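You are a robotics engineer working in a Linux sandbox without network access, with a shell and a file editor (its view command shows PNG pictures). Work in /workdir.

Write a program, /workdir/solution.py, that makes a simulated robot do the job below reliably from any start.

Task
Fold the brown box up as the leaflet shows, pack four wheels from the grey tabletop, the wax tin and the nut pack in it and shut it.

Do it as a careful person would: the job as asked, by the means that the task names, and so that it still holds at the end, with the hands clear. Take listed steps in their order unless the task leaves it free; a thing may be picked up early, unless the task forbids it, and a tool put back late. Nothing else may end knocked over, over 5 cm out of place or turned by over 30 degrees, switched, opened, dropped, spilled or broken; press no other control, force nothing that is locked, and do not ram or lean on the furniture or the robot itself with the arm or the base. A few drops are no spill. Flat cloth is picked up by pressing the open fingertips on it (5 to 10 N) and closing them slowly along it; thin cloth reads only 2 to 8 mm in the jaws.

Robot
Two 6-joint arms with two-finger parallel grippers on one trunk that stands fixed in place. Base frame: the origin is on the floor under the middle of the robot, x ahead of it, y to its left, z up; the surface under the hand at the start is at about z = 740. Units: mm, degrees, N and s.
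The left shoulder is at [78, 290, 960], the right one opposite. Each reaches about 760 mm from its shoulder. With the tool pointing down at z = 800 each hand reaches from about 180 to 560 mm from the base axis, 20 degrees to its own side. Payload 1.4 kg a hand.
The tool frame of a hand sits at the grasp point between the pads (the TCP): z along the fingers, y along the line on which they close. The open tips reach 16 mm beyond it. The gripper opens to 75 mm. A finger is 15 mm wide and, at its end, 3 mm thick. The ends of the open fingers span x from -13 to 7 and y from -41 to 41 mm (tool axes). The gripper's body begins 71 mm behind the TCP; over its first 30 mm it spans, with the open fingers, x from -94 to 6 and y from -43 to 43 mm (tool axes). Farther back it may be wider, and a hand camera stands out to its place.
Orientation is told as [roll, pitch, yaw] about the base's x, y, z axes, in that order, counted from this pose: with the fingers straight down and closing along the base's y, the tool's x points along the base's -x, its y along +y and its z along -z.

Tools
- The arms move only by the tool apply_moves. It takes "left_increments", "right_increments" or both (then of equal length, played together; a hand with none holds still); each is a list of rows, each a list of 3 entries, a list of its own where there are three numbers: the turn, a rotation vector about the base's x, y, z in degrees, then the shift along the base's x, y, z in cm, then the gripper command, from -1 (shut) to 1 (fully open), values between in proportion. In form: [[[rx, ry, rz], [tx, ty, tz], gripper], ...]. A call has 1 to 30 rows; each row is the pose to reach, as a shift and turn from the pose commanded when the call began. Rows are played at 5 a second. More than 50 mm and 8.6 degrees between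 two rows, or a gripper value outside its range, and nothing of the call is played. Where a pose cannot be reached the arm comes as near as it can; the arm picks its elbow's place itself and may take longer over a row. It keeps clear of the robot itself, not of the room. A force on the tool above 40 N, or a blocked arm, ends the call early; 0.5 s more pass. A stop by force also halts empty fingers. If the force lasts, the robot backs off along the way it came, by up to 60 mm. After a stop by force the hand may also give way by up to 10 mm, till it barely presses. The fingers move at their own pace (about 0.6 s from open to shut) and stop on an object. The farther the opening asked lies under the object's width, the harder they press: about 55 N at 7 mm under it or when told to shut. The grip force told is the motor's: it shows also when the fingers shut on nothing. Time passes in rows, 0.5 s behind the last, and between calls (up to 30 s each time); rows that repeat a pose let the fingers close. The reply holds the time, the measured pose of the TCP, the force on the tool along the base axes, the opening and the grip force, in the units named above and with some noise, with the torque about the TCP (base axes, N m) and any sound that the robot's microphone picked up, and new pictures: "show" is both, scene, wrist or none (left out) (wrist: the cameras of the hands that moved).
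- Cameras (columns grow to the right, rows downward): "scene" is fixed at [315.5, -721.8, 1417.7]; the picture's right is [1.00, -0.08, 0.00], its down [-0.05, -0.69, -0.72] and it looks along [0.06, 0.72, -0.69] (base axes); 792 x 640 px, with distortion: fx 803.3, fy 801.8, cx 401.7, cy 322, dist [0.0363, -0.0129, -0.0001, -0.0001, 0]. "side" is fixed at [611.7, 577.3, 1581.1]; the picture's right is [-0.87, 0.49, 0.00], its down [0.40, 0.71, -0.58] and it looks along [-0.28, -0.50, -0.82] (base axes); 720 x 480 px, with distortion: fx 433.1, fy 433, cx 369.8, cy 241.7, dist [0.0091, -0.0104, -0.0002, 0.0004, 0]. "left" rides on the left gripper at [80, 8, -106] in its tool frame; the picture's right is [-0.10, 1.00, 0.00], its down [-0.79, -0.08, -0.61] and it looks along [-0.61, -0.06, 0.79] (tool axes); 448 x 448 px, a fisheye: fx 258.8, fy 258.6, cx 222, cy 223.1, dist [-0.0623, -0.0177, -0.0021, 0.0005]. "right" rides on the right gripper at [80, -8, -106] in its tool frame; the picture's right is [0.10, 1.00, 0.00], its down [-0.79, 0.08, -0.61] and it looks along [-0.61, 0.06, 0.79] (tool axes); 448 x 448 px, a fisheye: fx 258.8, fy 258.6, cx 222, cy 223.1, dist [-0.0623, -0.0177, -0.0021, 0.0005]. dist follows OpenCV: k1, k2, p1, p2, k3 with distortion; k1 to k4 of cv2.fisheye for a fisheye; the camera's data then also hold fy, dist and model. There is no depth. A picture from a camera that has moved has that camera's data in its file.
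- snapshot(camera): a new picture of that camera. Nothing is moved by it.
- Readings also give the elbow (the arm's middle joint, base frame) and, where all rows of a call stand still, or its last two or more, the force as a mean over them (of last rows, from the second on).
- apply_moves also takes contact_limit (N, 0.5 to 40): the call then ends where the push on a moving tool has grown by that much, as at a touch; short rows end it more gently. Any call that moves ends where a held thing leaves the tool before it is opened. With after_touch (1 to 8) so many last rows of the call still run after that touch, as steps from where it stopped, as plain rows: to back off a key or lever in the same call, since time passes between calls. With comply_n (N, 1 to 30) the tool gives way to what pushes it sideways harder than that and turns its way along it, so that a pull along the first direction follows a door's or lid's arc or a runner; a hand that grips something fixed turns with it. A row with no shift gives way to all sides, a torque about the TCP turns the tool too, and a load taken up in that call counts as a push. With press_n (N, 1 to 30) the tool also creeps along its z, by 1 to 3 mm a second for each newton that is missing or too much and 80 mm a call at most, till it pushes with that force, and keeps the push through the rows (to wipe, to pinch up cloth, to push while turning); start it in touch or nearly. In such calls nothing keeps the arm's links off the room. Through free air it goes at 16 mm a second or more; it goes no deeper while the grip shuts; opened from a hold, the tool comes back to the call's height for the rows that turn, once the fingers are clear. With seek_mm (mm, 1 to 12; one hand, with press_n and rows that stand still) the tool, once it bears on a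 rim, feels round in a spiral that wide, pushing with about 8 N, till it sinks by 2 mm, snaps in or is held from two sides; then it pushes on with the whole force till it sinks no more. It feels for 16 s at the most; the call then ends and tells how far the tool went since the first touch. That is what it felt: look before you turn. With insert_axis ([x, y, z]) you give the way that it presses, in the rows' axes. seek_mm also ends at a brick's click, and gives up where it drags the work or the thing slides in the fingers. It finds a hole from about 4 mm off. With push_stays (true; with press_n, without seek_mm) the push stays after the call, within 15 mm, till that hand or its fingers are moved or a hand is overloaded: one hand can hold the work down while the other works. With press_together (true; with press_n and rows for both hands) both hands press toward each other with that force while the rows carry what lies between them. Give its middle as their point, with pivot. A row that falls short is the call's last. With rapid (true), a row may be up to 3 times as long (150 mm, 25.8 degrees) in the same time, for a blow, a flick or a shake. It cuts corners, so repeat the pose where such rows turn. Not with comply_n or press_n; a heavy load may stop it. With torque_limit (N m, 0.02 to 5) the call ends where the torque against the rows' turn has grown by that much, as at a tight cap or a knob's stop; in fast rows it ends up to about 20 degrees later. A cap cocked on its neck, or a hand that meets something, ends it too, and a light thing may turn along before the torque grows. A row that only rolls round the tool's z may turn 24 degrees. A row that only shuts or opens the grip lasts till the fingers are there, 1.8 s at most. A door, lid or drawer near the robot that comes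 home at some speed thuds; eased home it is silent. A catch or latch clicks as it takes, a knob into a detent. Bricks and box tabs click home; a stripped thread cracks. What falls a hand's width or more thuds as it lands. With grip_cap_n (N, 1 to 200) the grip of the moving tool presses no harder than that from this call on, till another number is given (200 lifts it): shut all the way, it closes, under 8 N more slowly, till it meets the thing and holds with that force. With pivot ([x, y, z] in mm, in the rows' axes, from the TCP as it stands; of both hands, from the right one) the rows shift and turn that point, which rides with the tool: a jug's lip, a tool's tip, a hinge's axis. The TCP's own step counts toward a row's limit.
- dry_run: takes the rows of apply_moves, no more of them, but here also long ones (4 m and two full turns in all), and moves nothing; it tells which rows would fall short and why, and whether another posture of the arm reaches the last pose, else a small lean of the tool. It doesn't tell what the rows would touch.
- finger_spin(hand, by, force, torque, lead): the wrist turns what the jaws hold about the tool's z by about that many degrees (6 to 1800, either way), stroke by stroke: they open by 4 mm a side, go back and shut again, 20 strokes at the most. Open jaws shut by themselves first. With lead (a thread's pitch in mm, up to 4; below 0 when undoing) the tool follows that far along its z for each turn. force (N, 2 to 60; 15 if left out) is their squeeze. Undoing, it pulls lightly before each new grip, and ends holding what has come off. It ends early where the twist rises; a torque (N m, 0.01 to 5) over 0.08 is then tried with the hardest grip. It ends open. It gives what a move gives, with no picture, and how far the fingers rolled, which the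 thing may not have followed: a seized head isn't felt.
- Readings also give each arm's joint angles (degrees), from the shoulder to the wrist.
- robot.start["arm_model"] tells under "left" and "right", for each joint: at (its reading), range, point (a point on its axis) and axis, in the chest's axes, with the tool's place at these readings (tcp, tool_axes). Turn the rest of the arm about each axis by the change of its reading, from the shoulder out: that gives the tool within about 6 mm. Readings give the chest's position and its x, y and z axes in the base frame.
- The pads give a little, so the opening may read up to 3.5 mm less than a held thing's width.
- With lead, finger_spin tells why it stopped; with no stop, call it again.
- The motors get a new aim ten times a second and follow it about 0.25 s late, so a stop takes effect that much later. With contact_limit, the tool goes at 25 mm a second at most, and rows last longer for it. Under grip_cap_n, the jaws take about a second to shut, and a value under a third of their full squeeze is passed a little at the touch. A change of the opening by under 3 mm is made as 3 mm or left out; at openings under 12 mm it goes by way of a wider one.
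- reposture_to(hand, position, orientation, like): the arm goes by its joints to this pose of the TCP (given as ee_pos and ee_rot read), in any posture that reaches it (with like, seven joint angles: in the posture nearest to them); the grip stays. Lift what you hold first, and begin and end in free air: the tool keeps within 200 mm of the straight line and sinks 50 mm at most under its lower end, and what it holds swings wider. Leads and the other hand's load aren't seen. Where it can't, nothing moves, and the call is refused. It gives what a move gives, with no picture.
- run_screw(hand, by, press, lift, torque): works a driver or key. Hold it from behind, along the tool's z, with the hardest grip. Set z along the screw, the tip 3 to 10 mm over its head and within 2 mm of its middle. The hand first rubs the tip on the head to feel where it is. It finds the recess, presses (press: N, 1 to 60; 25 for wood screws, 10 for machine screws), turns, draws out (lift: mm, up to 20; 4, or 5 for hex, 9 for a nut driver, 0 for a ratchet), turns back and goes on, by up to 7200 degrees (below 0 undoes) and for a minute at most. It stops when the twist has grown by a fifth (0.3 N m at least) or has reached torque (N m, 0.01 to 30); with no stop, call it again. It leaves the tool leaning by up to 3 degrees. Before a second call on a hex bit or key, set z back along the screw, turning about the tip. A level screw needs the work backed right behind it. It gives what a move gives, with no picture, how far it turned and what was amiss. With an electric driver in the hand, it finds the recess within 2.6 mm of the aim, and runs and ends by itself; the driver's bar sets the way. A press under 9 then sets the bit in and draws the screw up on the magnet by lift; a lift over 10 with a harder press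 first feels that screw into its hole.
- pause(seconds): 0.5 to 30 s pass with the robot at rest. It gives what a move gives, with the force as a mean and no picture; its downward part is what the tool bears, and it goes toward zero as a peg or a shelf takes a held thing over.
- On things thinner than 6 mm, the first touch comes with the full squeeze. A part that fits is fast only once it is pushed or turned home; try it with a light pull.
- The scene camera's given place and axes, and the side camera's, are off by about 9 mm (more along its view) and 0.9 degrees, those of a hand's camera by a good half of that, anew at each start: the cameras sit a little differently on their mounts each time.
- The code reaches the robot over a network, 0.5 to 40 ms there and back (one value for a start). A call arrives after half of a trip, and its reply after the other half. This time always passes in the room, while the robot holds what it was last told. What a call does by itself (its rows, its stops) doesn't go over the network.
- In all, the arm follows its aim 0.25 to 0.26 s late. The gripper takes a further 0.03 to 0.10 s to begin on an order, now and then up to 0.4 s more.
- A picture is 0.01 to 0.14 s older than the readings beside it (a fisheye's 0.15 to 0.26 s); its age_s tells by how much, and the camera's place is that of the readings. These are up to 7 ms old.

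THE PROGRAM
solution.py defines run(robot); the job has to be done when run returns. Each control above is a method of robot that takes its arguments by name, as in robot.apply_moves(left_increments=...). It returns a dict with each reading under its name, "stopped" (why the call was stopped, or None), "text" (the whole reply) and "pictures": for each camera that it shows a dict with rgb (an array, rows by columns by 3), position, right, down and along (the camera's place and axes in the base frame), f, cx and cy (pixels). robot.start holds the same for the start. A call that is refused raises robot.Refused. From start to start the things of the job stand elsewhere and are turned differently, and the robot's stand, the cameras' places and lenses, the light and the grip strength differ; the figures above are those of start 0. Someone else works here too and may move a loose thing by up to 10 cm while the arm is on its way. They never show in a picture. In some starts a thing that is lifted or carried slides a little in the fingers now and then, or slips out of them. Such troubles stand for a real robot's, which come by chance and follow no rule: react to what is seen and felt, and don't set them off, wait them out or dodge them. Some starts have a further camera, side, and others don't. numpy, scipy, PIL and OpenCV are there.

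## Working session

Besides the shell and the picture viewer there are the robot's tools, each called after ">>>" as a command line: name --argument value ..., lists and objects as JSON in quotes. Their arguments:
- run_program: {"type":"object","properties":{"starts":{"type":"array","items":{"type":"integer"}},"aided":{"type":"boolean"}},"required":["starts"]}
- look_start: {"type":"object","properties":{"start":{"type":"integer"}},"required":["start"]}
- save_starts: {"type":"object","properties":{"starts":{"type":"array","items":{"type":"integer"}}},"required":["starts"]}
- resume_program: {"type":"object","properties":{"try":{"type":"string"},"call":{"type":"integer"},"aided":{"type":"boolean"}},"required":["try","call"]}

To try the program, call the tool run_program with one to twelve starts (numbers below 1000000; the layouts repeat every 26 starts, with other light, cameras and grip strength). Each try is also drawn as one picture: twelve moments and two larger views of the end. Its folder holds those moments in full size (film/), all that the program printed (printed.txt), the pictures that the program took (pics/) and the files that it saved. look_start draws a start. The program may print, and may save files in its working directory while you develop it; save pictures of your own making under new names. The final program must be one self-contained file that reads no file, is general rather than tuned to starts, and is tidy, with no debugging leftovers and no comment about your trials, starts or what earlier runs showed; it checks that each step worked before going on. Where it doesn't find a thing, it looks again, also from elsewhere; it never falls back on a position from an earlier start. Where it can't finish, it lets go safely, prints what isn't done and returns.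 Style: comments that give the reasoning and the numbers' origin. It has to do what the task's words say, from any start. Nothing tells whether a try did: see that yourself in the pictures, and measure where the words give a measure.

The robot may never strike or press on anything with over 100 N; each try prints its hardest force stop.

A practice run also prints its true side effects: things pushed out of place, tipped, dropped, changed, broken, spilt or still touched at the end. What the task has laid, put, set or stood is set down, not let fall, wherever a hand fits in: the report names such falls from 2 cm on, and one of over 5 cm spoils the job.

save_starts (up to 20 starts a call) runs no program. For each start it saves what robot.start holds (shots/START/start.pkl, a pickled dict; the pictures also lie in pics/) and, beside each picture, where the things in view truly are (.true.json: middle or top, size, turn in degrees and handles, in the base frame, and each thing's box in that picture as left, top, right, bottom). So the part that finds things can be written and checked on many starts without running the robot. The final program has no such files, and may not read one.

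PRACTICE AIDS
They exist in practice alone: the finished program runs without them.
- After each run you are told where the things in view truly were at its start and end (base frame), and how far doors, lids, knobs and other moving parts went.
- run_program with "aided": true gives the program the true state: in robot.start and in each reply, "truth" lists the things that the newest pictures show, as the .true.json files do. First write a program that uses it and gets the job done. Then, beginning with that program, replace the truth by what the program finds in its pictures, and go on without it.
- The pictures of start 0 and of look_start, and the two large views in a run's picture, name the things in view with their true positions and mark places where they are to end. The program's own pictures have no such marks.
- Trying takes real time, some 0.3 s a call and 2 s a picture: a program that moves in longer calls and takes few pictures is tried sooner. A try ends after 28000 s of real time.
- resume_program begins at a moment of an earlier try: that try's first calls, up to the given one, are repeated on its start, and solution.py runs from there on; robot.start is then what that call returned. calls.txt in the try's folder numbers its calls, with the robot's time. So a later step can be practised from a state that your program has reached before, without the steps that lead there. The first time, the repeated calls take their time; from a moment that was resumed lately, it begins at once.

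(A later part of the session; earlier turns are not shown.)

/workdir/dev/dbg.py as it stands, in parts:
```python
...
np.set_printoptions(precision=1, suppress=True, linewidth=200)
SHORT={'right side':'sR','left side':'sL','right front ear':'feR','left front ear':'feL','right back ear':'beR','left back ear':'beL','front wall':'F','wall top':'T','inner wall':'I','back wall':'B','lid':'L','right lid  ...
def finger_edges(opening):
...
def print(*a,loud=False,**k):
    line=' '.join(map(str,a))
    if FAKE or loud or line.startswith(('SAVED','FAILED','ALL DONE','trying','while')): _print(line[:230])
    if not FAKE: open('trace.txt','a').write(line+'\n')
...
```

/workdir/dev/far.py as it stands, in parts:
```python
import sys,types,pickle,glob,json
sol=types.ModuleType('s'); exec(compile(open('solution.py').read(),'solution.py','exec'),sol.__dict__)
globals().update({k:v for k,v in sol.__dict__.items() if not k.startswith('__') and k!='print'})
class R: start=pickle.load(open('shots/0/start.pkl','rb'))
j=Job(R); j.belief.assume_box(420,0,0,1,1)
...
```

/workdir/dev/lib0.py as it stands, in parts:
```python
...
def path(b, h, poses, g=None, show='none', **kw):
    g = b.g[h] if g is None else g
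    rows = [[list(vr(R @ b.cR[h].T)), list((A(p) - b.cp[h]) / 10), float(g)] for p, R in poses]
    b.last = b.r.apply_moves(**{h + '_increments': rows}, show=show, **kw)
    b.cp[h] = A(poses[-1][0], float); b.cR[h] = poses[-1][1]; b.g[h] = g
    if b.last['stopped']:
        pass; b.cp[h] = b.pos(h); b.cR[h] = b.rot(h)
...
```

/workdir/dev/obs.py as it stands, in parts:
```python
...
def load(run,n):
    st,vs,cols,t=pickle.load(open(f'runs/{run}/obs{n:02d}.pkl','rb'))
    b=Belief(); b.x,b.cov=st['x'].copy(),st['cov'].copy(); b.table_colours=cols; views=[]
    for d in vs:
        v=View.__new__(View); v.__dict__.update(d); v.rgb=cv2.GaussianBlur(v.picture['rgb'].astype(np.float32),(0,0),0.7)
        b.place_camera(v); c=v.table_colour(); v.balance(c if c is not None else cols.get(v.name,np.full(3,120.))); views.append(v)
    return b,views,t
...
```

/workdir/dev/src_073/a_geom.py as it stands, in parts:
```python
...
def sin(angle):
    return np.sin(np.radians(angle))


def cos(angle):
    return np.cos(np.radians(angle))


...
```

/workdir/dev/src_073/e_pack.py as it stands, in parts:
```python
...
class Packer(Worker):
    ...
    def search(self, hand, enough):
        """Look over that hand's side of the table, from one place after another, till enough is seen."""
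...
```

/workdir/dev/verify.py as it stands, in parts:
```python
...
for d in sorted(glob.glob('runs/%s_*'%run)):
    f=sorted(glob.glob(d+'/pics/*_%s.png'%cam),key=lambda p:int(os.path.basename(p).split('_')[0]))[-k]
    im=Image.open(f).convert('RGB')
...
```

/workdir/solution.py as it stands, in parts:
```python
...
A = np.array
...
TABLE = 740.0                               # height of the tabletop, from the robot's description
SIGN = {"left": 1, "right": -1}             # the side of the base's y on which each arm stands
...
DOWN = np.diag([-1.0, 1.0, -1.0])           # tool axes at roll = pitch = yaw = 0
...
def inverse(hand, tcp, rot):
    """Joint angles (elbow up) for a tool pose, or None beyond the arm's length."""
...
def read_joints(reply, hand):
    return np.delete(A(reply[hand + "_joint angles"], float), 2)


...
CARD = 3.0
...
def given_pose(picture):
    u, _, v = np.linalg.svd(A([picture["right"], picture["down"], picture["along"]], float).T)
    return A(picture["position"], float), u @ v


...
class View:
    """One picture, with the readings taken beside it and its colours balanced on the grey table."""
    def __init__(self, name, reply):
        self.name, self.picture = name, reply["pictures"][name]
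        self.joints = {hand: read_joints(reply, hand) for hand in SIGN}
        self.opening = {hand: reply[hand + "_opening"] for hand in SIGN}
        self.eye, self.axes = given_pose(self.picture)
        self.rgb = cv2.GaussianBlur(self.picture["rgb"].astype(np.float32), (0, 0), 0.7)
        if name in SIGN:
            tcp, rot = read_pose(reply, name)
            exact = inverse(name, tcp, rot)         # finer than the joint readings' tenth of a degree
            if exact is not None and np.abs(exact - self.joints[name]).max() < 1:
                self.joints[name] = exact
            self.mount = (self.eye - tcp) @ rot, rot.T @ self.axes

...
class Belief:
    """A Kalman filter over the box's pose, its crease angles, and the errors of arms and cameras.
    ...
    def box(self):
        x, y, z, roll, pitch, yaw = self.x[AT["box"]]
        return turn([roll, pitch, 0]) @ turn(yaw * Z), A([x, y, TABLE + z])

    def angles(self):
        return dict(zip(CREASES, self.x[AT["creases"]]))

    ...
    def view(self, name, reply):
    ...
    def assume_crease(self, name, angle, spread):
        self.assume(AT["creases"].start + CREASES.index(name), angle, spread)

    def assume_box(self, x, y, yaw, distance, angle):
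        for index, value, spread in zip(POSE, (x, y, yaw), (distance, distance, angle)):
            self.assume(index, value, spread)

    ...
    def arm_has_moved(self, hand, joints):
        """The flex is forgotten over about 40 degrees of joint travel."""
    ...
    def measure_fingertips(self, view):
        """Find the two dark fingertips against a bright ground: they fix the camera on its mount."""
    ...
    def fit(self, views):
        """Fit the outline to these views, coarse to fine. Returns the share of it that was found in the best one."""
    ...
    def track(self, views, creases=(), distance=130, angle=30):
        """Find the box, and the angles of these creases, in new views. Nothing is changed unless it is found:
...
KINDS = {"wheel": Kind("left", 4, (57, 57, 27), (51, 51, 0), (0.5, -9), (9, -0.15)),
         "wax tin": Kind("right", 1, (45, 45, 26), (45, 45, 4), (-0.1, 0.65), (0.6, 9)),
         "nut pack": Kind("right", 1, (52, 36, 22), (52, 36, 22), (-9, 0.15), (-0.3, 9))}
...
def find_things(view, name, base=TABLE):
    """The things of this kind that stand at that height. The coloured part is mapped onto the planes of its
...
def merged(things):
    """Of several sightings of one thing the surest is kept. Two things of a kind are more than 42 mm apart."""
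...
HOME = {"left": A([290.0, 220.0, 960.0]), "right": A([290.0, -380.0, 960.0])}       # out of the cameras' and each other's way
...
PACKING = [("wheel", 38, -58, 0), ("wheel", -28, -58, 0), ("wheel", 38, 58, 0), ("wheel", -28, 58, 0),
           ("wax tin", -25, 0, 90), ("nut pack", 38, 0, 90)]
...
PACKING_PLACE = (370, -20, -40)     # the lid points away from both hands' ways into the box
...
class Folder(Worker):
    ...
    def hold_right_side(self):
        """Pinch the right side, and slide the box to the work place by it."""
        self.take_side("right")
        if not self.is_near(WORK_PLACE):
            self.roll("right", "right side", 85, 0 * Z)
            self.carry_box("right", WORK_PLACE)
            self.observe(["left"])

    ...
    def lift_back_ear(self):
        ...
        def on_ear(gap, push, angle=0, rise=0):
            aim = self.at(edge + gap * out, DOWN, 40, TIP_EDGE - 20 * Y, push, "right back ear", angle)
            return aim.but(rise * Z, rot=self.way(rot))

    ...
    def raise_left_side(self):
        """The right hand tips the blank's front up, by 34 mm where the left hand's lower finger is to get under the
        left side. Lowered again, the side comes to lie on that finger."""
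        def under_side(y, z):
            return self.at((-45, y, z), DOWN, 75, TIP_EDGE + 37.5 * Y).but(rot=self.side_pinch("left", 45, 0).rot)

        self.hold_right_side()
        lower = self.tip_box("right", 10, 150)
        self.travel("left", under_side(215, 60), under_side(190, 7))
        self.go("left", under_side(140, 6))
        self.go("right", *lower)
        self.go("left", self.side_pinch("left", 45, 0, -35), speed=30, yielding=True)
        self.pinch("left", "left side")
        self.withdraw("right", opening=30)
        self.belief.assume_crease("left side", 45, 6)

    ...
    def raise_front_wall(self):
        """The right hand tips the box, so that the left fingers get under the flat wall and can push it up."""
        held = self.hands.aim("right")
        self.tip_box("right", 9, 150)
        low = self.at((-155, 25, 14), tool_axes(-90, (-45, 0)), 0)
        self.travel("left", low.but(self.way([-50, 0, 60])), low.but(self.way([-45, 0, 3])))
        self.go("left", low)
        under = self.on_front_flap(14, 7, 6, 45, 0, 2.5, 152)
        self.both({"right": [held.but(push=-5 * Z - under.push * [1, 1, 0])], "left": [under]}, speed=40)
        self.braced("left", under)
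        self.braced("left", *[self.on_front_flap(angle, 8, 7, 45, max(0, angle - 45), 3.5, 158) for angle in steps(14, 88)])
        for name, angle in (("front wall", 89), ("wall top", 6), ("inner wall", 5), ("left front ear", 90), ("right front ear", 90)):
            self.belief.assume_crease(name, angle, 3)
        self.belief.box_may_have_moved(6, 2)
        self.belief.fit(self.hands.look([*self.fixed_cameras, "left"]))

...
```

View /workdir/dev/v.png

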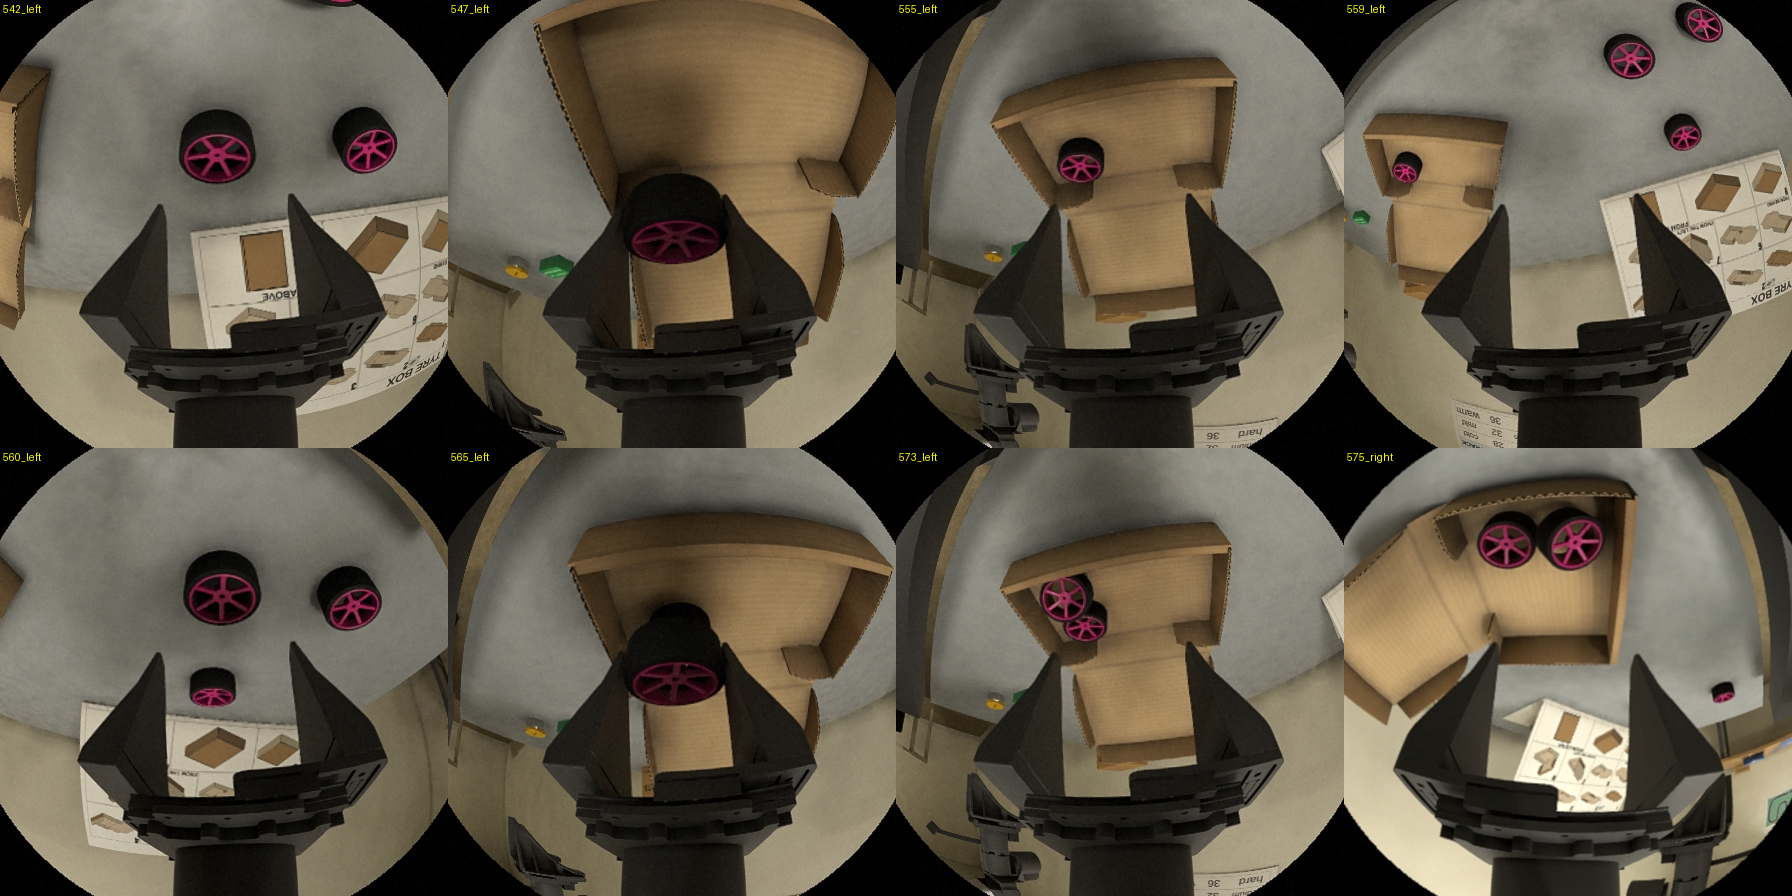

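```bash
cd /workdir; cat runs/073_start2020/pics/555_left.json | cut -c1-700; echo; sed -n 1,31p src/b_see.py; sed -n '81,437p' src/b_see.py
```

```text
{"position": [246.2, 129.1, 979.9], "right": [0.7581, 0.652, -0.0039], "down": [0.3744, -0.4305, 0.8213], "along": [0.5338, -0.6241, -0.5705], "f": 258.8, "cx": 222.0, "cy": 223.1, "fy": 258.6, "dist": [-0.0623, -0.0177, -0.0021, 0.0005], "model": "fisheye", "age_s": 0.246}



# ---------------------------------------------------------------- pictures

FINGERTIP = A([6.7, 1.4, 15.7])     # a finger's corner on the camera's side, in tool axes; y from its pad
CARD_WARMTH = 0.46                  # log(red / blue) of the card, more than the grey table's in every light


def project(picture, points):
    """Pixels of points given in the camera's axes."""
    k, (x, y, z) = picture["dist"], np.moveaxis(points, -1, 0)
    if picture["model"] == "fisheye":
        r = np.hypot(x, y) + 1e-9
        angle = np.arctan2(r, z)
        t = np.minimum(angle ** 2, 2.0)
        scale = angle * (1 + t * (k[0] + t * (k[1] + t * (k[2] + t * k[3])))) / r
    else:
        z = np.maximum(z, 1)
        t = np.minimum((x ** 2 + y ** 2) / z ** 2, 2.0)
        scale = (1 + t * (k[0] + t * (k[1] + t * k[4]))) / z
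    return np.stack([picture["f"] * x * scale + picture["cx"], picture["fy"] * y * scale + picture["cy"]], -1)


def given_pose(picture):
    u, _, v = np.linalg.svd(A([picture["right"], picture["down"], picture["along"]], float).T)
    return A(picture["position"], float), u @ v


def sample(image, pixels):
    return map_coordinates(image, [pixels[..., 1], pixels[..., 0]], order=1, mode="nearest")

    def pixels(self, points):
        return project(self.picture, (points - self.eye) @ self.axes)

    def inside(self, points):
        """Which points fall well inside the picture (a fisheye's image circle ends at about 235 px)."""
        pixels, (height, width) = self.pixels(points), self.rgb.shape[:2]
        ok = (pixels > 4).all(-1) & (pixels < [width - 5, height - 5]).all(-1) & ((points - self.eye) @ self.axes[:, 2] > 5)
        if self.name in SIGN:
            ok &= np.linalg.norm(pixels - [self.picture["cx"], self.picture["cy"]], axis=-1) < 228
        return ok

    def colours(self, points):
        pixels = self.pixels(points)
        return np.stack([sample(self.rgb[..., i], pixels) for i in range(3)], -1)

    def table_colour(self):
        """The commonest nearly grey colour in front of the robot, or None if the table hardly shows."""
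        grid = np.stack(np.meshgrid(np.arange(200, 640, 8), np.arange(-440, 300, 8), [TABLE]), -1).reshape(-1, 3)
        colours = self.colours(grid[self.inside(grid)]) + 1
        warmth, green = np.log(colours[:, 0] / colours[:, 2]), np.log(colours[:, 1] / colours[:, 2])
        grey = (warmth > -0.25) & (warmth < 0.33) & (np.abs(green - warmth / 2) < 0.12) & (colours.mean(1) > 75)
        return np.median(colours[grey], 0) if grey.sum() > 150 else None

    def balance(self, table):
        """Take out the camera's brightness and colour cast."""
        self.rgb = self.rgb / table.astype(np.float32)      # the lit table is now (1, 1, 1)
        self.light = self.rgb.mean(2)
        self.warmth = np.log((self.rgb[..., 0] + 0.03) / (self.rgb[..., 2] + 0.03))
        self.brown = self.rgb[..., 0] - self.rgb[..., 2]
        self.log_rgb = np.log(self.rgb + 0.05)


def table_grid(step):
    """Places on the table, as far as things may lie on it."""
    return np.stack(np.meshgrid(np.arange(150, 820, step), np.arange(-580, 560, step), [TABLE], indexing="ij"), -1)[:, :, 0]


MAP_STEP = 4.0
TABLE_MAP = table_grid(MAP_STEP)


def silhouette(angles, rot, origin, eye):
    """The part of the table's map that the box covers as seen from the eye."""
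    image = np.zeros(TABLE_MAP.shape[:2], np.float32)
    for name, (axes, shift) in panel_frames(angles, rot, origin).items():
        rays = np.insert(PANELS[name].corners, 2, CARD / 2, axis=1) @ axes.T + shift - eye
        ground = eye + rays * (eye[2] - TABLE) / np.maximum(-rays[:, 2:], 20)
        cv2.fillConvexPoly(image, np.round((ground - TABLE_MAP[0, 0])[:, 1::-1] / MAP_STEP * 16).astype(np.int32), 1.0, shift=4)
    return image


# ---------------------------------------------------------------- what is believed about the box and the robot

def state_layout():
    """Where each unknown sits in the state, and its standard deviation at the start. Those of the cameras and the
    arms follow the robot's description; a camera's or the box's six are shifts along, then turns about three axes."""
    spreads = {"box": [200, 200, 1.0, 0.1, 0.1, 40], "creases": [0.2] * len(CREASES),
               "scene": [6, 6, 9, 0.7, 0.7, 0.7], "side": [6, 6, 9, 0.7, 0.7, 0.7]}
    for hand in SIGN:
        spreads[hand + " offset"] = [0.8, 1.0, 1.0, 2.5, 2.5, 3.5]          # constant errors of the joint readings
        spreads[hand + " flex"] = [0.12, 0.18, 0.18, 0.3, 0.3, 0.3]         # their share that changes with posture
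        spreads[hand] = [3.5, 3.5, 3.5, 0.5, 0.5, 0.5]                      # the camera on its mount
    ends = np.cumsum([len(spread) for spread in spreads.values()])
    slices = {name: slice(end - len(spread), end) for (name, spread), end in zip(spreads.items(), ends)}
    return slices, np.concatenate(list(spreads.values()))


AT, FIRST_SPREAD = state_layout()
YAW = AT["box"].stop - 1
POSE = [0, 1, YAW]                  # where the box's x, y and yaw sit in the state
# Creases in a row can't be measured one by one, but they come to rest in few shapes: card that was folded
# to 90 degrees springs back to a little over 50 unless something holds it.
FRONT_CREASES, LID_CREASES = ("front wall", "wall top", "inner wall"), ("back wall", "lid", "lid flap")
RESTING_SHAPES = {FRONT_CREASES: [(0, 0, 0), (52, 5, 5), (52, 35, 15), (52, 50, 55), (90, 80, 100)],
                  LID_CREASES: [(35, 0, 70), (52, 25, 70), (56, 52, 72), (84, 80, 80), (88, 92, 88)]}


class Belief:
    """A Kalman filter over the box's pose, its crease angles, and the errors of arms and cameras.

    The hands are up to 6 degrees from where they are read, which is far too much for 3 mm card.
    Fitting the blank's outline in the hands' pictures measures those errors along with the box.
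    """

    def __init__(self):
        self.x = np.zeros(len(FIRST_SPREAD))
        self.cov = np.diag(FIRST_SPREAD ** 2)
        self.table_colours, self.last_joints = {}, {}

    # ----- reading the state

    def box(self):
        x, y, z, roll, pitch, yaw = self.x[AT["box"]]
        return turn([roll, pitch, 0]) @ turn(yaw * Z), A([x, y, TABLE + z])

    def angles(self):
        return dict(zip(CREASES, self.x[AT["creases"]]))

    def frames(self):
        return panel_frames(self.angles(), *self.box())

    def joint_error(self, hand):
        return self.x[AT[hand + " offset"]] + self.x[AT[hand + " flex"]]

    def place_camera(self, view):
        """Set the view's eye and axes to where its camera is believed to be."""
        error = self.x[AT[view.name]]
        if view.name in SIGN:
            tcp, rot, _, _ = forward(view.name, view.joints[view.name] + self.joint_error(view.name))
            eye, axes = tcp + rot @ view.mount[0], rot @ view.mount[1]
        else:
            eye, axes = given_pose(view.picture)
        view.eye, view.axes = eye + axes @ error[:3], axes @ turn(error[3:])

    def view(self, name, reply):
        view = View(name, reply)
        self.place_camera(view)
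        table = view.table_colour()
        if table is not None:
            self.table_colours[name] = table
        view.balance(self.table_colours.get(name, np.full(3, 120.0)))
        return view

    def hidden(self, view, points):
        """Which points the arms hide."""
        hidden = np.zeros(len(points), bool)
        for hand in SIGN:
            balls = arm_spheres(hand, view.joints[hand] + self.joint_error(hand), view.opening[hand])
            if hand == view.name:
                hidden |= behind_balls(view.eye, points, balls[np.linalg.norm(balls[:, :3] - view.eye, axis=1) > 75], 3)
            else:
                hidden |= behind_balls(view.eye, points, balls, 10)
        return hidden

    # ----- changing the state

    def assume(self, index, value, spread):
        """Forget what was known about one unknown."""
        self.x[index] = value
        self.cov[index, :] = self.cov[:, index] = 0
        self.cov[index, index] = spread ** 2

    def assume_crease(self, name, angle, spread):
        self.assume(AT["creases"].start + CREASES.index(name), angle, spread)

    def assume_box(self, x, y, yaw, distance, angle):
        for index, value, spread in zip(POSE, (x, y, yaw), (distance, distance, angle)):
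            self.assume(index, value, spread)

    def box_may_have_moved(self, distance, angle):
        self.cov[POSE, POSE] += A([distance, distance, angle]) ** 2

    def arm_has_moved(self, hand, joints):
        """The flex is forgotten over about 40 degrees of joint travel."""
        kept = np.exp(-np.linalg.norm(joints - self.last_joints.get(hand, joints)) / 40) * 0.97
        self.last_joints[hand] = joints
        part = AT[hand + " flex"]
        self.x[part] *= kept
        self.cov[part, :] *= kept
        self.cov[:, part] *= kept
        self.cov[part, part] += np.diag(FIRST_SPREAD[part] ** 2 * (1 - kept ** 2))

    def correct(self, slopes, misses, spread):
        """The plain Kalman step for measurements that miss their prediction by so much, unless that is over 5 sigma."""
        weight = np.linalg.inv(slopes @ self.cov @ slopes.T + spread ** 2 * np.eye(len(misses)))
        if misses @ weight @ misses < 25:
            gain = self.cov @ slopes.T @ weight
            self.x += gain @ misses
            self.cov -= gain @ slopes @ self.cov

    # ----- measuring

    def camera_slopes(self, view, points, directions, with_arm=True):
        """How far each point's pixel moves along its direction with each error of the camera and its arm.

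        Also returns how far it moves with the point itself."""
        pixels = view.pixels(points)
        pull = np.stack([rows_dot(view.pixels(points + 0.1 * axis) - pixels, directions) / 0.1 for axis in np.eye(3)], 1)
        slopes = np.zeros((len(points), len(self.x)))
        slopes[:, AT[view.name]] = -np.c_[pull @ view.axes, np.radians(np.cross(points - view.eye, pull) @ view.axes)]
        if view.name in SIGN and with_arm:
            _, _, pivots, axes = forward(view.name, view.joints[view.name] + self.joint_error(view.name))
            swing = -np.radians(rows_dot(np.cross(points[:, None] - pivots, pull[:, None]), axes))
            slopes[:, AT[view.name + " offset"]] = slopes[:, AT[view.name + " flex"]] = swing
        return slopes, pull

    def measure_fingertips(self, view):
        """Find the two dark fingertips against a bright ground: they fix the camera on its mount."""
        hand, step = view.name, 0.25
        tcp, rot, _, _ = forward(hand, view.joints[hand] + self.joint_error(hand))
        across, along = np.meshgrid(np.arange(-12, 12, step), np.arange(14, -18, -step))
        tips, found = [], []
        for s in (1, -1):
            tip = (FINGERTIP + Y * view.opening[hand] / 2) * [1, s, 1]
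            patch = (tip + across[..., None] * Y + along[..., None] * Z) @ rot.T + tcp
            light = sample(view.light, view.pixels(patch))
            ground, finger = np.median(light[:40]), np.percentile(light[-20:], 15)
            _, labels, boxes, _ = cv2.connectedComponentsWithStats((light < (ground + finger) / 2).astype(np.uint8))
            dark = labels == 1 + np.argmax(np.bincount(labels[-1], minlength=len(boxes) + 1)[1:])
            widths = dark.sum(1) * step
            top = np.argmax(widths >= 1.5)
            # A fingertip is about 5 mm wide 4 mm behind its end; anything else has dark ground behind it.
            if ground < 1.8 * finger or not 4 < top < len(widths) - 20 or not 2.5 < widths[top + 16] < 8:
                return False
            tips.append(rot @ tip + tcp)
            found.append(view.pixels(patch[top:top + 6][dark[top:top + 6]].mean(0) + 0.7 * rot[:, 2]))
        points = np.repeat(tips, 2, 0)
        slopes, _ = self.camera_slopes(view, points, np.tile(np.eye(2), (2, 1)), with_arm=False)
        self.correct(slopes, (A(found) - view.pixels(A(tips))).ravel(), 0.7)
        self.place_camera(view)
        return True

    def outline(self, view, frames, cuts=False):
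        """Visible samples of the box's outline against the table, or else of all cut edges that stand free of
        what is behind them: panel numbers, points, and in the picture their tangents (px per mm) and normals."""
        panel = OUTLINE[:, 0].astype(int)
        rots, shifts = (A([frames[name][i] for name in NAMES])[panel] for i in (0, 1))
        upper = rows_dot(view.eye - shifts, rots[:, :, 2]) > CARD / 2       # the cut edge is dark: take the face's rim
        points = rows_dot(rots, np.c_[OUTLINE[:, 1:3], upper * CARD][:, None]) + shifts
        normals = rows_dot(rots[:, :, :2], OUTLINE[:, None, 3:5])
        tangents = np.cross(rots[:, :, 2], normals)
        outward = unit(np.cross(tangents, points - view.eye))
        facing = rows_dot(outward, normals)
        outward *= np.sign(facing)[:, None]
        behind, depth = first_hit(frames, view.eye, points + 4.5 * outward)
        if cuts:
            keep = IS_CUT & (depth > 6) & (first_hit(frames, view.eye, points)[1] > -4)
        else:
            keep = (np.abs(facing) > 0.15) & (behind < 0) & (first_hit(frames, view.eye, points - 1.5 * outward)[0] == panel)
        keep &= view.inside(points)
        keep[keep] = ~self.hidden(view, points[keep])
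        panel, points, tangents, outward = panel[keep], points[keep], tangents[keep], outward[keep]
        pixels = view.pixels(points)
        along, away = view.pixels(points + tangents) - pixels, view.pixels(points + outward) - pixels
        return panel, points, along, unit(away - unit(along) * rows_dot(away, unit(along))[:, None])

    def box_slopes(self, view, frames, panel, points, directions):
        slopes, pull = self.camera_slopes(view, points, directions)
        slopes[:, AT["box"]] = np.c_[pull, np.radians(np.cross(points - frames["floor"][1], pull))]
        pivots = A([frames[name][0] @ PANELS[name].pivot + frames[name][1] for name in CREASES])
        axes = A([frames[name][0] @ PANELS[name].axis for name in CREASES])
        swing = np.radians(rows_dot(np.cross(points[:, None] - pivots, pull[:, None]), axes))
        slopes[:, AT["creases"]] = swing * MOVED_BY[panel]
        return slopes

    @staticmethod
    def find_edges(view, pixels, normals, reach):
        """Along each normal, the place within reach where brown card gives way to grey table."""
        offsets = np.arange(-reach.max() - 4, reach.max() + 4.1, 0.5)       # half pixels; 4 px more to judge each side by
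        track, candidates = pixels[:, None] + normals[:, None] * offsets[:, None], offsets[8:-8]
        brown, warmth, light = (sample(image, track) for image in (view.brown, view.warmth, view.light))
        drop = brown[:, 6:-10] - brown[:, 10:-6]
        beyond_is_table = (warmth[:, 16:] < CARD_WARMTH / 2) & (light[:, 16:] > 0.45)
        plausible = beyond_is_table & (warmth[:, 2:-14] > CARD_WARMTH / 2) & (np.abs(candidates) <= reach[:, None])
        best = np.argmax(drop * plausible * (1 - 0.4 * np.abs(candidates) / reach[:, None]), 1).clip(1, drop.shape[1] - 2)
        each = np.arange(len(pixels))
        before, peak, after = (drop[each, best + k] for k in (-1, 0, 1))
        between = np.clip((after - before) / (2 * np.maximum(2 * peak - before - after, 1e-6)), -1, 1)
        return candidates[best] + 0.5 * between, plausible[each, best] & (peak > 0.05)

    def fit(self, views):
        """Fit the outline to these views, coarse to fine. Returns the share of it that was found in the best one."""
        prior, prior_weight, cov = self.x.copy(), np.linalg.inv(self.cov), self.cov
        for blur in (12, 8, 5, 3, 2, 1.2, 1, 1):
            frames, weight, pull, shares = self.frames(), prior_weight.copy(), prior_weight @ (prior - self.x), [0]
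            for view in views:
                self.place_camera(view)
                panel, points, _, normals = self.outline(view, frames)
                if len(points) < 25:
                    continue
                slopes = self.box_slopes(view, frames, panel, points, normals)
                spread = np.sqrt(rows_dot(slopes @ cov, slopes))
                misses, found = self.find_edges(view, view.pixels(points), normals, np.clip(3 * spread + blur, 2.5, 36))
                # Neighbouring samples err alike, so each counts as if it were good to 1.5 px only.
                trust = found / (1.5 * blur) ** 2 / (1 + misses ** 2 / (blur ** 2 + spread ** 2))
                weight += slopes.T @ (slopes * trust[:, None])
                pull += slopes.T @ (misses * trust)
                shares.append(np.mean(found & (np.abs(misses) < 1.5)))
            cov = np.linalg.inv(weight)
            self.x = self.x + cov @ pull
        self.cov = (cov + cov.T) / 2
        for view in views:
            self.place_camera(view)
        return max(shares)

    # ----- searching, for changes too large for the fit

    def card_map(self, view):
        """For each place on the map: 1 where the view shows card that way, -1 bare table, 0 something else."""
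        points = TABLE_MAP.reshape(-1, 3)
        visible = view.inside(points)
        visible[visible] = ~self.hidden(view, points[visible])
        pixels = view.pixels(points)
        card = np.clip((sample(view.warmth, pixels) - 0.32) / 0.1, -1, 1)      # the card's shadow reaches 0.25, card 0.4 and more
        light = sample(view.light, pixels)
        visible &= light > np.where(card > 0, 0.25, 0.5)        # card in shade is dark, but so are the arms and tyres
        return (card * visible).reshape(TABLE_MAP.shape[:2]).astype(np.float32)

    def seek(self, views, maps, distance, angle):
        """Slide and turn the box over the maps, and put it where it covers most card and least table."""
        middle, yaw, rim = self.box()[1], self.x[YAW], int(distance / MAP_STEP)
        turns = np.arange(-angle, angle + 1, 3)

        def covered(view, card, rot):
            return cv2.matchTemplate(np.pad(card, rim), silhouette(self.angles(), rot, middle, view.eye), cv2.TM_CCORR)

        cover = A([sum(covered(view, card, turn((yaw + more) * Z)) for view, card in zip(views, maps)) for more in turns])
        k, i, j = np.unravel_index(cover.argmax(), cover.shape)
        nearby = cover[np.abs(turns) <= 3, rim - 2:rim + 3, rim - 2:rim + 3]
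        if cover.max() > nearby.max() + 30 * len(views):        # 30 map cells: one long edge off by 2 mm
            self.assume_box(middle[0] + (i - rim) * MAP_STEP, middle[1] + (j - rim) * MAP_STEP, yaw + turns[k], 22, 4)

    def support(self, view, card, angles):
        """How well a view bears out these crease angles: up to 1 for each sample of a cut edge that shows as a step
        in colour (15 % tells one from grain and flutes), as much less for each that doesn't, and a tenth for each map cell."""
        _, points, along, normals = self.outline(view, panel_frames(angles, *self.box()), cuts=True)
        patches = (view.pixels(points)[:, None, None] + normals[:, None, None] * np.arange(-2.5, 2.6)[:, None, None]
                   + along[:, None, None] * A([[-2.5], [0], [2.5]]))
        colours = np.stack([sample(view.log_rgb[..., i], patches) for i in range(3)], -1).mean(2)
        step = np.linalg.norm(colours[:, 2:] - colours[:, :-2], axis=-1).max(1, initial=1e-6)
        edges = np.clip(np.log2(step / 0.15), -1, 1) * np.minimum(np.linalg.norm(along, axis=1), 1)
        return edges.sum() + 0.1 * (card * silhouette(angles, *self.box(), view.eye)).sum()

    def scan(self, views, maps, name):
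        """The angle of a crease that suits the views best. Chance edges are worth some 10, so another angle
        must be better than the one believed by that much, and by twice that if it is far from it."""
        angles, candidates = self.angles(), np.arange(-3, 100, 3.0)
        support = A([sum(self.support(view, card, {**angles, name: angle}) for view, card in zip(views, maps)) for angle in candidates])
        return candidates[np.argmax(support - np.interp(np.abs(candidates - angles[name]), [0, 12, 60], [0, 10, 20]))]

    def found_as(self, shape, views, maps, distance, angle):
        """The belief that results if the box is sought in that shape: how well it is borne out, the share of
        its outline that was met, and itself."""
        trial = copy.deepcopy(self)
        for name, value, spread in shape:
            trial.assume_crease(name, value, spread)
        trial.seek(views, maps, distance, angle)
        share = trial.fit(views)
        return sum(trial.support(view, card, trial.angles()) for view, card in zip(views, maps)), share, trial

    def track(self, views, creases=(), distance=130, angle=30):
        """Find the box, and the angles of these creases, in new views. Nothing is changed unless it is found:
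        a right fit meets over 70 % of the outline in the best view, a wrong one under 60 %."""
        search = views, [self.card_map(view) for view in views], distance, angle
        if creases in RESTING_SHAPES:
            shapes = [[(name, value, 8) for name, value in zip(creases, shape)] for shape in RESTING_SHAPES[creases]]
            _, share, trial = max((self.found_as(shape, *search) for shape in shapes), key=lambda found: found[0])
        else:
            _, share, trial = self.found_as([], *search)
            for name in creases:
                trial.assume_crease(name, trial.scan(*search[:2], name), 2)
            if creases:
                _, share, trial = self.found_as([(name, trial.angles()[name], 2) for name in creases], *search)
        if share > 0.65:
            self.x, self.cov = trial.x, trial.cov
        return share > 0.65
```

```bash
cd /workdir; cat > dev/off.py <<'P'
# offline views from a final run's pictures
import sys,types,pickle,glob,json,os
from PIL import Image
sol=types.ModuleType('s'); exec(compile(''.join(open(f).read() for f in sorted(glob.glob('src/*.py'))),'solution.py','exec'),sol.__dict__)
globals().update({k:v for k,v in sol.__dict__.items() if not k.startswith('__')})
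ST=pickle.load(open('shots/0/start.pkl','rb'))
MOUNT={h:View(h,ST).mount for h in SIGN}
def reply_of(f):
    name=f[:-4].split('_')[-1]; pic=json.load(open(f[:-4]+'.json')); pic['rgb']=A(Image.open(f).convert('RGB'))
    r={'pictures':{name:pic}}
    for h in SIGN:
        tcp,rot=HOME[h],DOWN
        if h==name:
            eye,axes=given_pose(pic); rot=axes@MOUNT[h][1].T; tcp=eye-rot@MOUNT[h][0]
        q=inverse(h,tcp,rot)
        r.update({h+'_ee_pos':tcp,h+'_ee_rot':Rotation.from_matrix(rot@DOWN.T).as_euler('xyz',degrees=True),h+'_opening':75,h+'_joint angles':np.insert(q,2,0)})
    return name,r
def view_of(b,f):
    name,r=reply_of(f); b.arm_has_moved(name,read_joints(r,name)); return b.view(name,r)
def pics(run,cam): return sorted(glob.glob(run+'/pics/*_%s.png'%cam),key=lambda p:int(os.path.basename(p).split('_')[0]))
def surveyed(run):
    b=Belief(); L,R=pics(run,'left'),pics(run,'right')
    v=[view_of(b,L[1]),view_of(b,R[1])]
    for w in v: b.measure_fingertips(w)
    b.assume_box(400,0,0,30,6); b.track(v,distance=300,angle=60)
    for f in L[2:5]+R[2:5]:
        w=view_of(b,f); b.measure_fingertips(w); b.fit([w])
    return b
def packed_shape(b):
    for n,a,s in (('left side',90,1),('right side',90,1),('left front ear',90,1),('right front ear',90,1),('front wall',90,1),('wall top',82,2),('inner wall',98,2),('left back ear',88,5),('right back ear',88,5),('back wall',35,8),('lid',0,6),('lid flap',70,8),('left lid wing',88,5),('right lid wing',88,5)): b.assume_crease(n,a,s)
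    b.assume_box(*PACKING_PLACE,15,4)
def inbox(b,p): Q,o=b.box(); return (p-o)@Q
P
cat > dev/placed.py <<'P'
exec(open('dev/off.py').read())
for run in sorted(sum((glob.glob('runs/%s*'%a) for a in sys.argv[1:]),[])):
    if 'Done:' not in open(run+'/printed.txt').read(): continue
    b=surveyed(run); L,R=pics(run,'left'),pics(run,'right')
    for k in (3,4):
        packed_shape(b); v=[view_of(b,L[-k]),view_of(b,R[-k])]
        if b.track(v): break
    else: print(run,'lost'); continue
    th=merged([t for w in v for n in KINDS for t in find_things(w,n,TABLE+CARD) if t.doubt<8])
    out=[]
    for n,x,y,_ in PACKING:
        d=min((inbox(b,t.place)[:2]-[x,y] for t in th if t.name==n),key=np.linalg.norm,default=[99,99]); out.append('%4.0f%4.0f'%tuple(d))
    print(run[5:].ljust(14),' |'.join(out),' ears %.0f %.0f'%(b.angles()['right back ear'],b.angles()['left back ear']),flush=True)
P
(python3 dev/placed.py 073 > /tmp/p1.txt 2>&1 &  python3 dev/placed.py 066 > /tmp/p2.txt 2>&1; wait); cat /tmp/p1.txt /tmp/p2.txt
```

```text
073_start1064    -4  -0 |  -1  -0 |  -5  -1 |  -1  -1 |   1   2 |   2   1  ears 88 88
073_start1065     1   1 |   3  -0 |  -3  -3 |  -2  -1 |   0  -1 |   0   6  ears 88 88
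073_start1080     2   0 |  -0   1 |   1  -1 |   1  -1 |   2  -3 |   0   6  ears 88 87
073_start1086    -6  -2 |  -4  -0 |  -2  -1 |  -5  -3 |   2  -5 |   2   1  ears 88 89
073_start2002    -1   2 |   3  -0 |  -4  -1 |  -3  -1 |   2  -4 |   1   2  ears 88 86
073_start2005    -2  -1 |  -1   1 |  -6  -2 |  -5  -2 |  -2   2 |   1   3  ears 88 88
073_start2007     2  -1 |  -3   3 |  -5   1 |   4   1 |   3  -4 |   1   0  ears 88 88
073_start2011    -1  -2 |  -0  -0 |  -6  -3 |  -2  -1 |   1  -1 |   2   4  ears 88 89
073_start2015     1   0 |  -1   2 |  -3  -1 |   4  -1 |  -1  -0 |  -1   2  ears 89 88
073_start2019     3  -1 |  -0   3 |   2  -0 |   1  -1 |   1   5 |   2  -1  ears 88 88
073_start2020    -9   0 |  -1   1 |  -4  -5 |  -4  -1 |  -2   3 |   0  -3  ears 88 89
073_start2025    -5   0 |  -3   1 |  -3  -2 |  -3  -1 |   0  -4 |   2  -1  ears 88 88
066_start1041     1   1 |  -1   1 |  -2   0 |  -2  -1 |   3   2 |   1   4  ears 88 89
066_start1043     0  -1 |  -5   2 |  -1  -2 |  -3  -1 |   3  -2 |   2  -0  ears 88 88
066_start1045     0   0 |  -2   1 |  -4  -1 |   5  -2 |  -1  -4 |  -1   0  ears 88 86
066_start1048    -3  -1 |   1   3 |  -0  -2 |  -8  -3 |   1   4 |   1  -2  ears 88 88
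066_start1050    -1   1 |   4   1 |  -0  -2 |  -3  -0 |   0   1 |   2   5  ears 88 89
066_start1051    -4   1 |   1   2 |  -1  -1 |  -2  -0 |  -1   2 |   2   6  ears 88 86
066_start1052    -5   0 |  -3  -0 |  -1  -2 |  -2  -2 |   1  -3 |   1  -1  ears 89 87
066_start1055     1  -2 |   2   2 |   1   1 |   5  -0 |   4  -1 |   2   3  ears 88 88
066_start1058    -5   1 |  -6   1 |  -6  -3 |  -2  -3 |  -1  -2 |   1   1  ears 89 88
066_start1063     2   1 |  -0   0 |  -1  -1 |  -1  -1 |   0  -3 |   1  -1  ears 88 89
```

```bash
cd /workdir; grep -A14 "== 14" runs/063_start49/trace.txt | grep -E "set|inside" | cut -c1-170 | head -4; python3 - <<'P'
import glob,re,ast
import numpy as np
PK=[(38,-58),(-28,-58),(38,58),(-28,58),(-25,0),(38,0)]
rows=[]
for f in sorted(glob.glob('runs/063*/trace.txt')+glob.glob('runs/059*/trace.txt')):
    t=open(f).read()
    m=re.search(r'== \d+ pack',t)
    if not m: continue
    t=t[m.start():]
    sets=re.findall(r'set (\w+) .*slid (\S+)',t); ins=re.findall(r'inside (\[.*\])',t)
    if len(sets)!=6 or len(ins)!=7: continue
    for k in range(6):
        got=np.array([[float(v) for v in p.split(',')] for _,p,_ in ast.literal_eval(ins[k+1])])
        d=min(got-PK[k],key=np.linalg.norm)
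        rows.append([k,*d,*map(float,sets[k][1].split(','))])
R=np.array(rows); print(len(R))
for name,m in (('wheels',R[:,0]<4),('tin',R[:,0]==4),('pack',R[:,0]==5)):
    r=R[m]; print(name,'err mean',r[:,1:3].mean(0).round(1),'sd',r[:,1:3].std(0).round(1),'slid mean',r[:,3:].mean(0).round(1),'sd',r[:,3:].std(0).round(1))
    e=r[:,1] if name=='wheels' else r[:,2]
    print('  fit err~slid x',np.polyfit(r[:,3],e,1).round(2),'corr',np.corrcoef(r[:,3],e)[0,1].round(2), 'slid x sorted',np.sort(r[:,3]).astype(int))
r=R[R[:,0]<4]
for s in np.unique(r[:,3]): print(s,r[r[:,3]==s,1].astype(int))
P
```

```text
84
wheels err mean [-1.3  0.1] sd [3.2 1.7] slid mean [-2.9 -0.1  1.1] sd [3.  0.5 1.1]
  fit err~slid x [0.81 1.03] corr 0.75 slid x sorted [-9 -8 -8 -7 -7 -6 -6 -6 -6 -6 -6 -6 -6 -5 -5 -5 -5 -5 -4 -4 -4 -4 -4 -4
 -3 -3 -3 -3 -3 -3 -3 -2 -2 -2 -2 -2 -2 -2 -1 -1 -1  0  0  0  0  0  0  0
  0  0  1  1  3  3  3  3]
tin err mean [-0.4  1.1] sd [1.8 2.8] slid mean [-1.2  0.4  0.3] sd [3.3 0.9 1.2]
  fit err~slid x [0.7  1.99] corr 0.8 slid x sorted [-7 -4 -4 -4 -3 -2 -1 -1 -1 -1  1  1  2  7]
pack err mean [0.9 3.6] sd [1.1 2.6] slid mean [-3.2  0.4  1. ] sd [2.2 0.5 0.8]
  fit err~slid x [0.26 4.49] corr 0.22 slid x sorted [-7 -6 -6 -4 -4 -4 -3 -3 -3 -2 -2 -2 -1  2]
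-9.0 [-8]
-8.0 [-9 -5]
-7.0 [-4 -3]
-6.0 [-3 -3 -5 -4 -3 -3 -3 -3]
-5.0 [-3 -3 -7 -1 -4]
-4.0 [ 0 -3 -3  1 -2 -3]
-3.0 [ 2 -3  1 -3 -3  2 -1]
-2.0 [-1 -1  1 -3  2  0 -1]
-1.0 [ 1  0 -2]
0.0 [-2  2  3 -2 -1  5 -6  0 -2]
1.0 [3 5]
3.0 [1 7 3 5]
```

```bash
cd /workdir; awk '/== 1[0-9] pack/{f=1} f' runs/063_start49/trace.txt | grep -E "OBS|set " | cut -c1-150 | head -4; python3 - <<'P'
import glob,re,ast
import numpy as np
PK=np.array([(38,-58),(-28,-58),(38,58),(-28,58),(-25,0),(38,0)],float)
rot=lambda a:np.array([[np.cos(np.radians(a)),-np.sin(np.radians(a))],[np.sin(np.radians(a)),np.cos(np.radians(a))]])
rows=[]
for f in sorted(glob.glob('runs/063*/trace.txt')+glob.glob('runs/059*/trace.txt')):
    t=open(f).read()
    m=re.search(r'== \d+ pack',t)
    if not m: continue
    t=t[m.start():]; t=t[:t.index('\n== ')] if '\n== ' in t else t
    sets=re.findall(r'set [\w ]+? (-?\d+,-?\d+) err (\S+) .*slid (\S+)',t); obs=re.findall(r'OBS \S+ -> (\S+) err \[(.*?)\]',t)
    if len(sets)!=6 or len(obs)!=7: continue
    for k in range(6):
        n=lambda s:np.array([float(v) for v in s.replace(',',' ').split()])
        box=n(obs[k+1][0])-n(obs[k+1][1]); p=n(sets[k][0])+n(sets[k][1])
        rows.append([k,*((p-box[:2])@rot(box[2])-PK[k]),*n(sets[k][2])])
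R=np.array(rows); print(len(R))
for k in range(6):
    r=R[R[:,0]==k]; j=1 if k<4 else 2; e=r[:,j]
    print(k,'true err mean',r[:,1:3].mean(0).round(1),'sd',r[:,1:3].std(0).round(1),'| uncorrected along tool x: mean %.1f sd %.1f'%((e-r[:,3]).mean(),(e-r[:,3]).std()),'slope %.2f'%np.polyfit(r[:,3],e,1)[0])
P
```

```text
  44 OBS 373,-20,-40 -> 373,-20,-40 err [-11.2   0.5   0. ] 100% T=76/83 L=-1/4
  set wheel 366,-90 err 10,3 z 757.0 tilt 0 short 0.0 slid -2,-1,1
  45 OBS 374,-21,-40 -> 373,-20,-40 err [-11.    0.    0.1] 100% T=76/83 L=-1/4
  set wheel 313,-47 err 14,-1 z 757.0 tilt 0 short 0.0 slid 2,0,-1
84
0 true err mean [-0.4  0.3] sd [3.2 1.7] | uncorrected along tool x: mean 2.4 sd 1.4 slope 0.92
1 true err mean [-0.8  1.2] sd [2.7 1.2] | uncorrected along tool x: mean 2.5 sd 1.6 slope 0.82
2 true err mean [-0.9  0.2] sd [2.7 1.3] | uncorrected along tool x: mean 2.8 sd 1.8 slope 0.80
3 true err mean [ 0.3 -0.8] sd [3.8 1.5] | uncorrected along tool x: mean 1.9 sd 2.6 slope 0.95
4 true err mean [1.1 1.4] sd [1.7 2.8] | uncorrected along tool x: mean 2.6 sd 1.9 slope 0.69
5 true err mean [ 1.3 -0.7] sd [1.1 2.2] | uncorrected along tool x: mean 2.5 sd 1.9 slope 0.60
```

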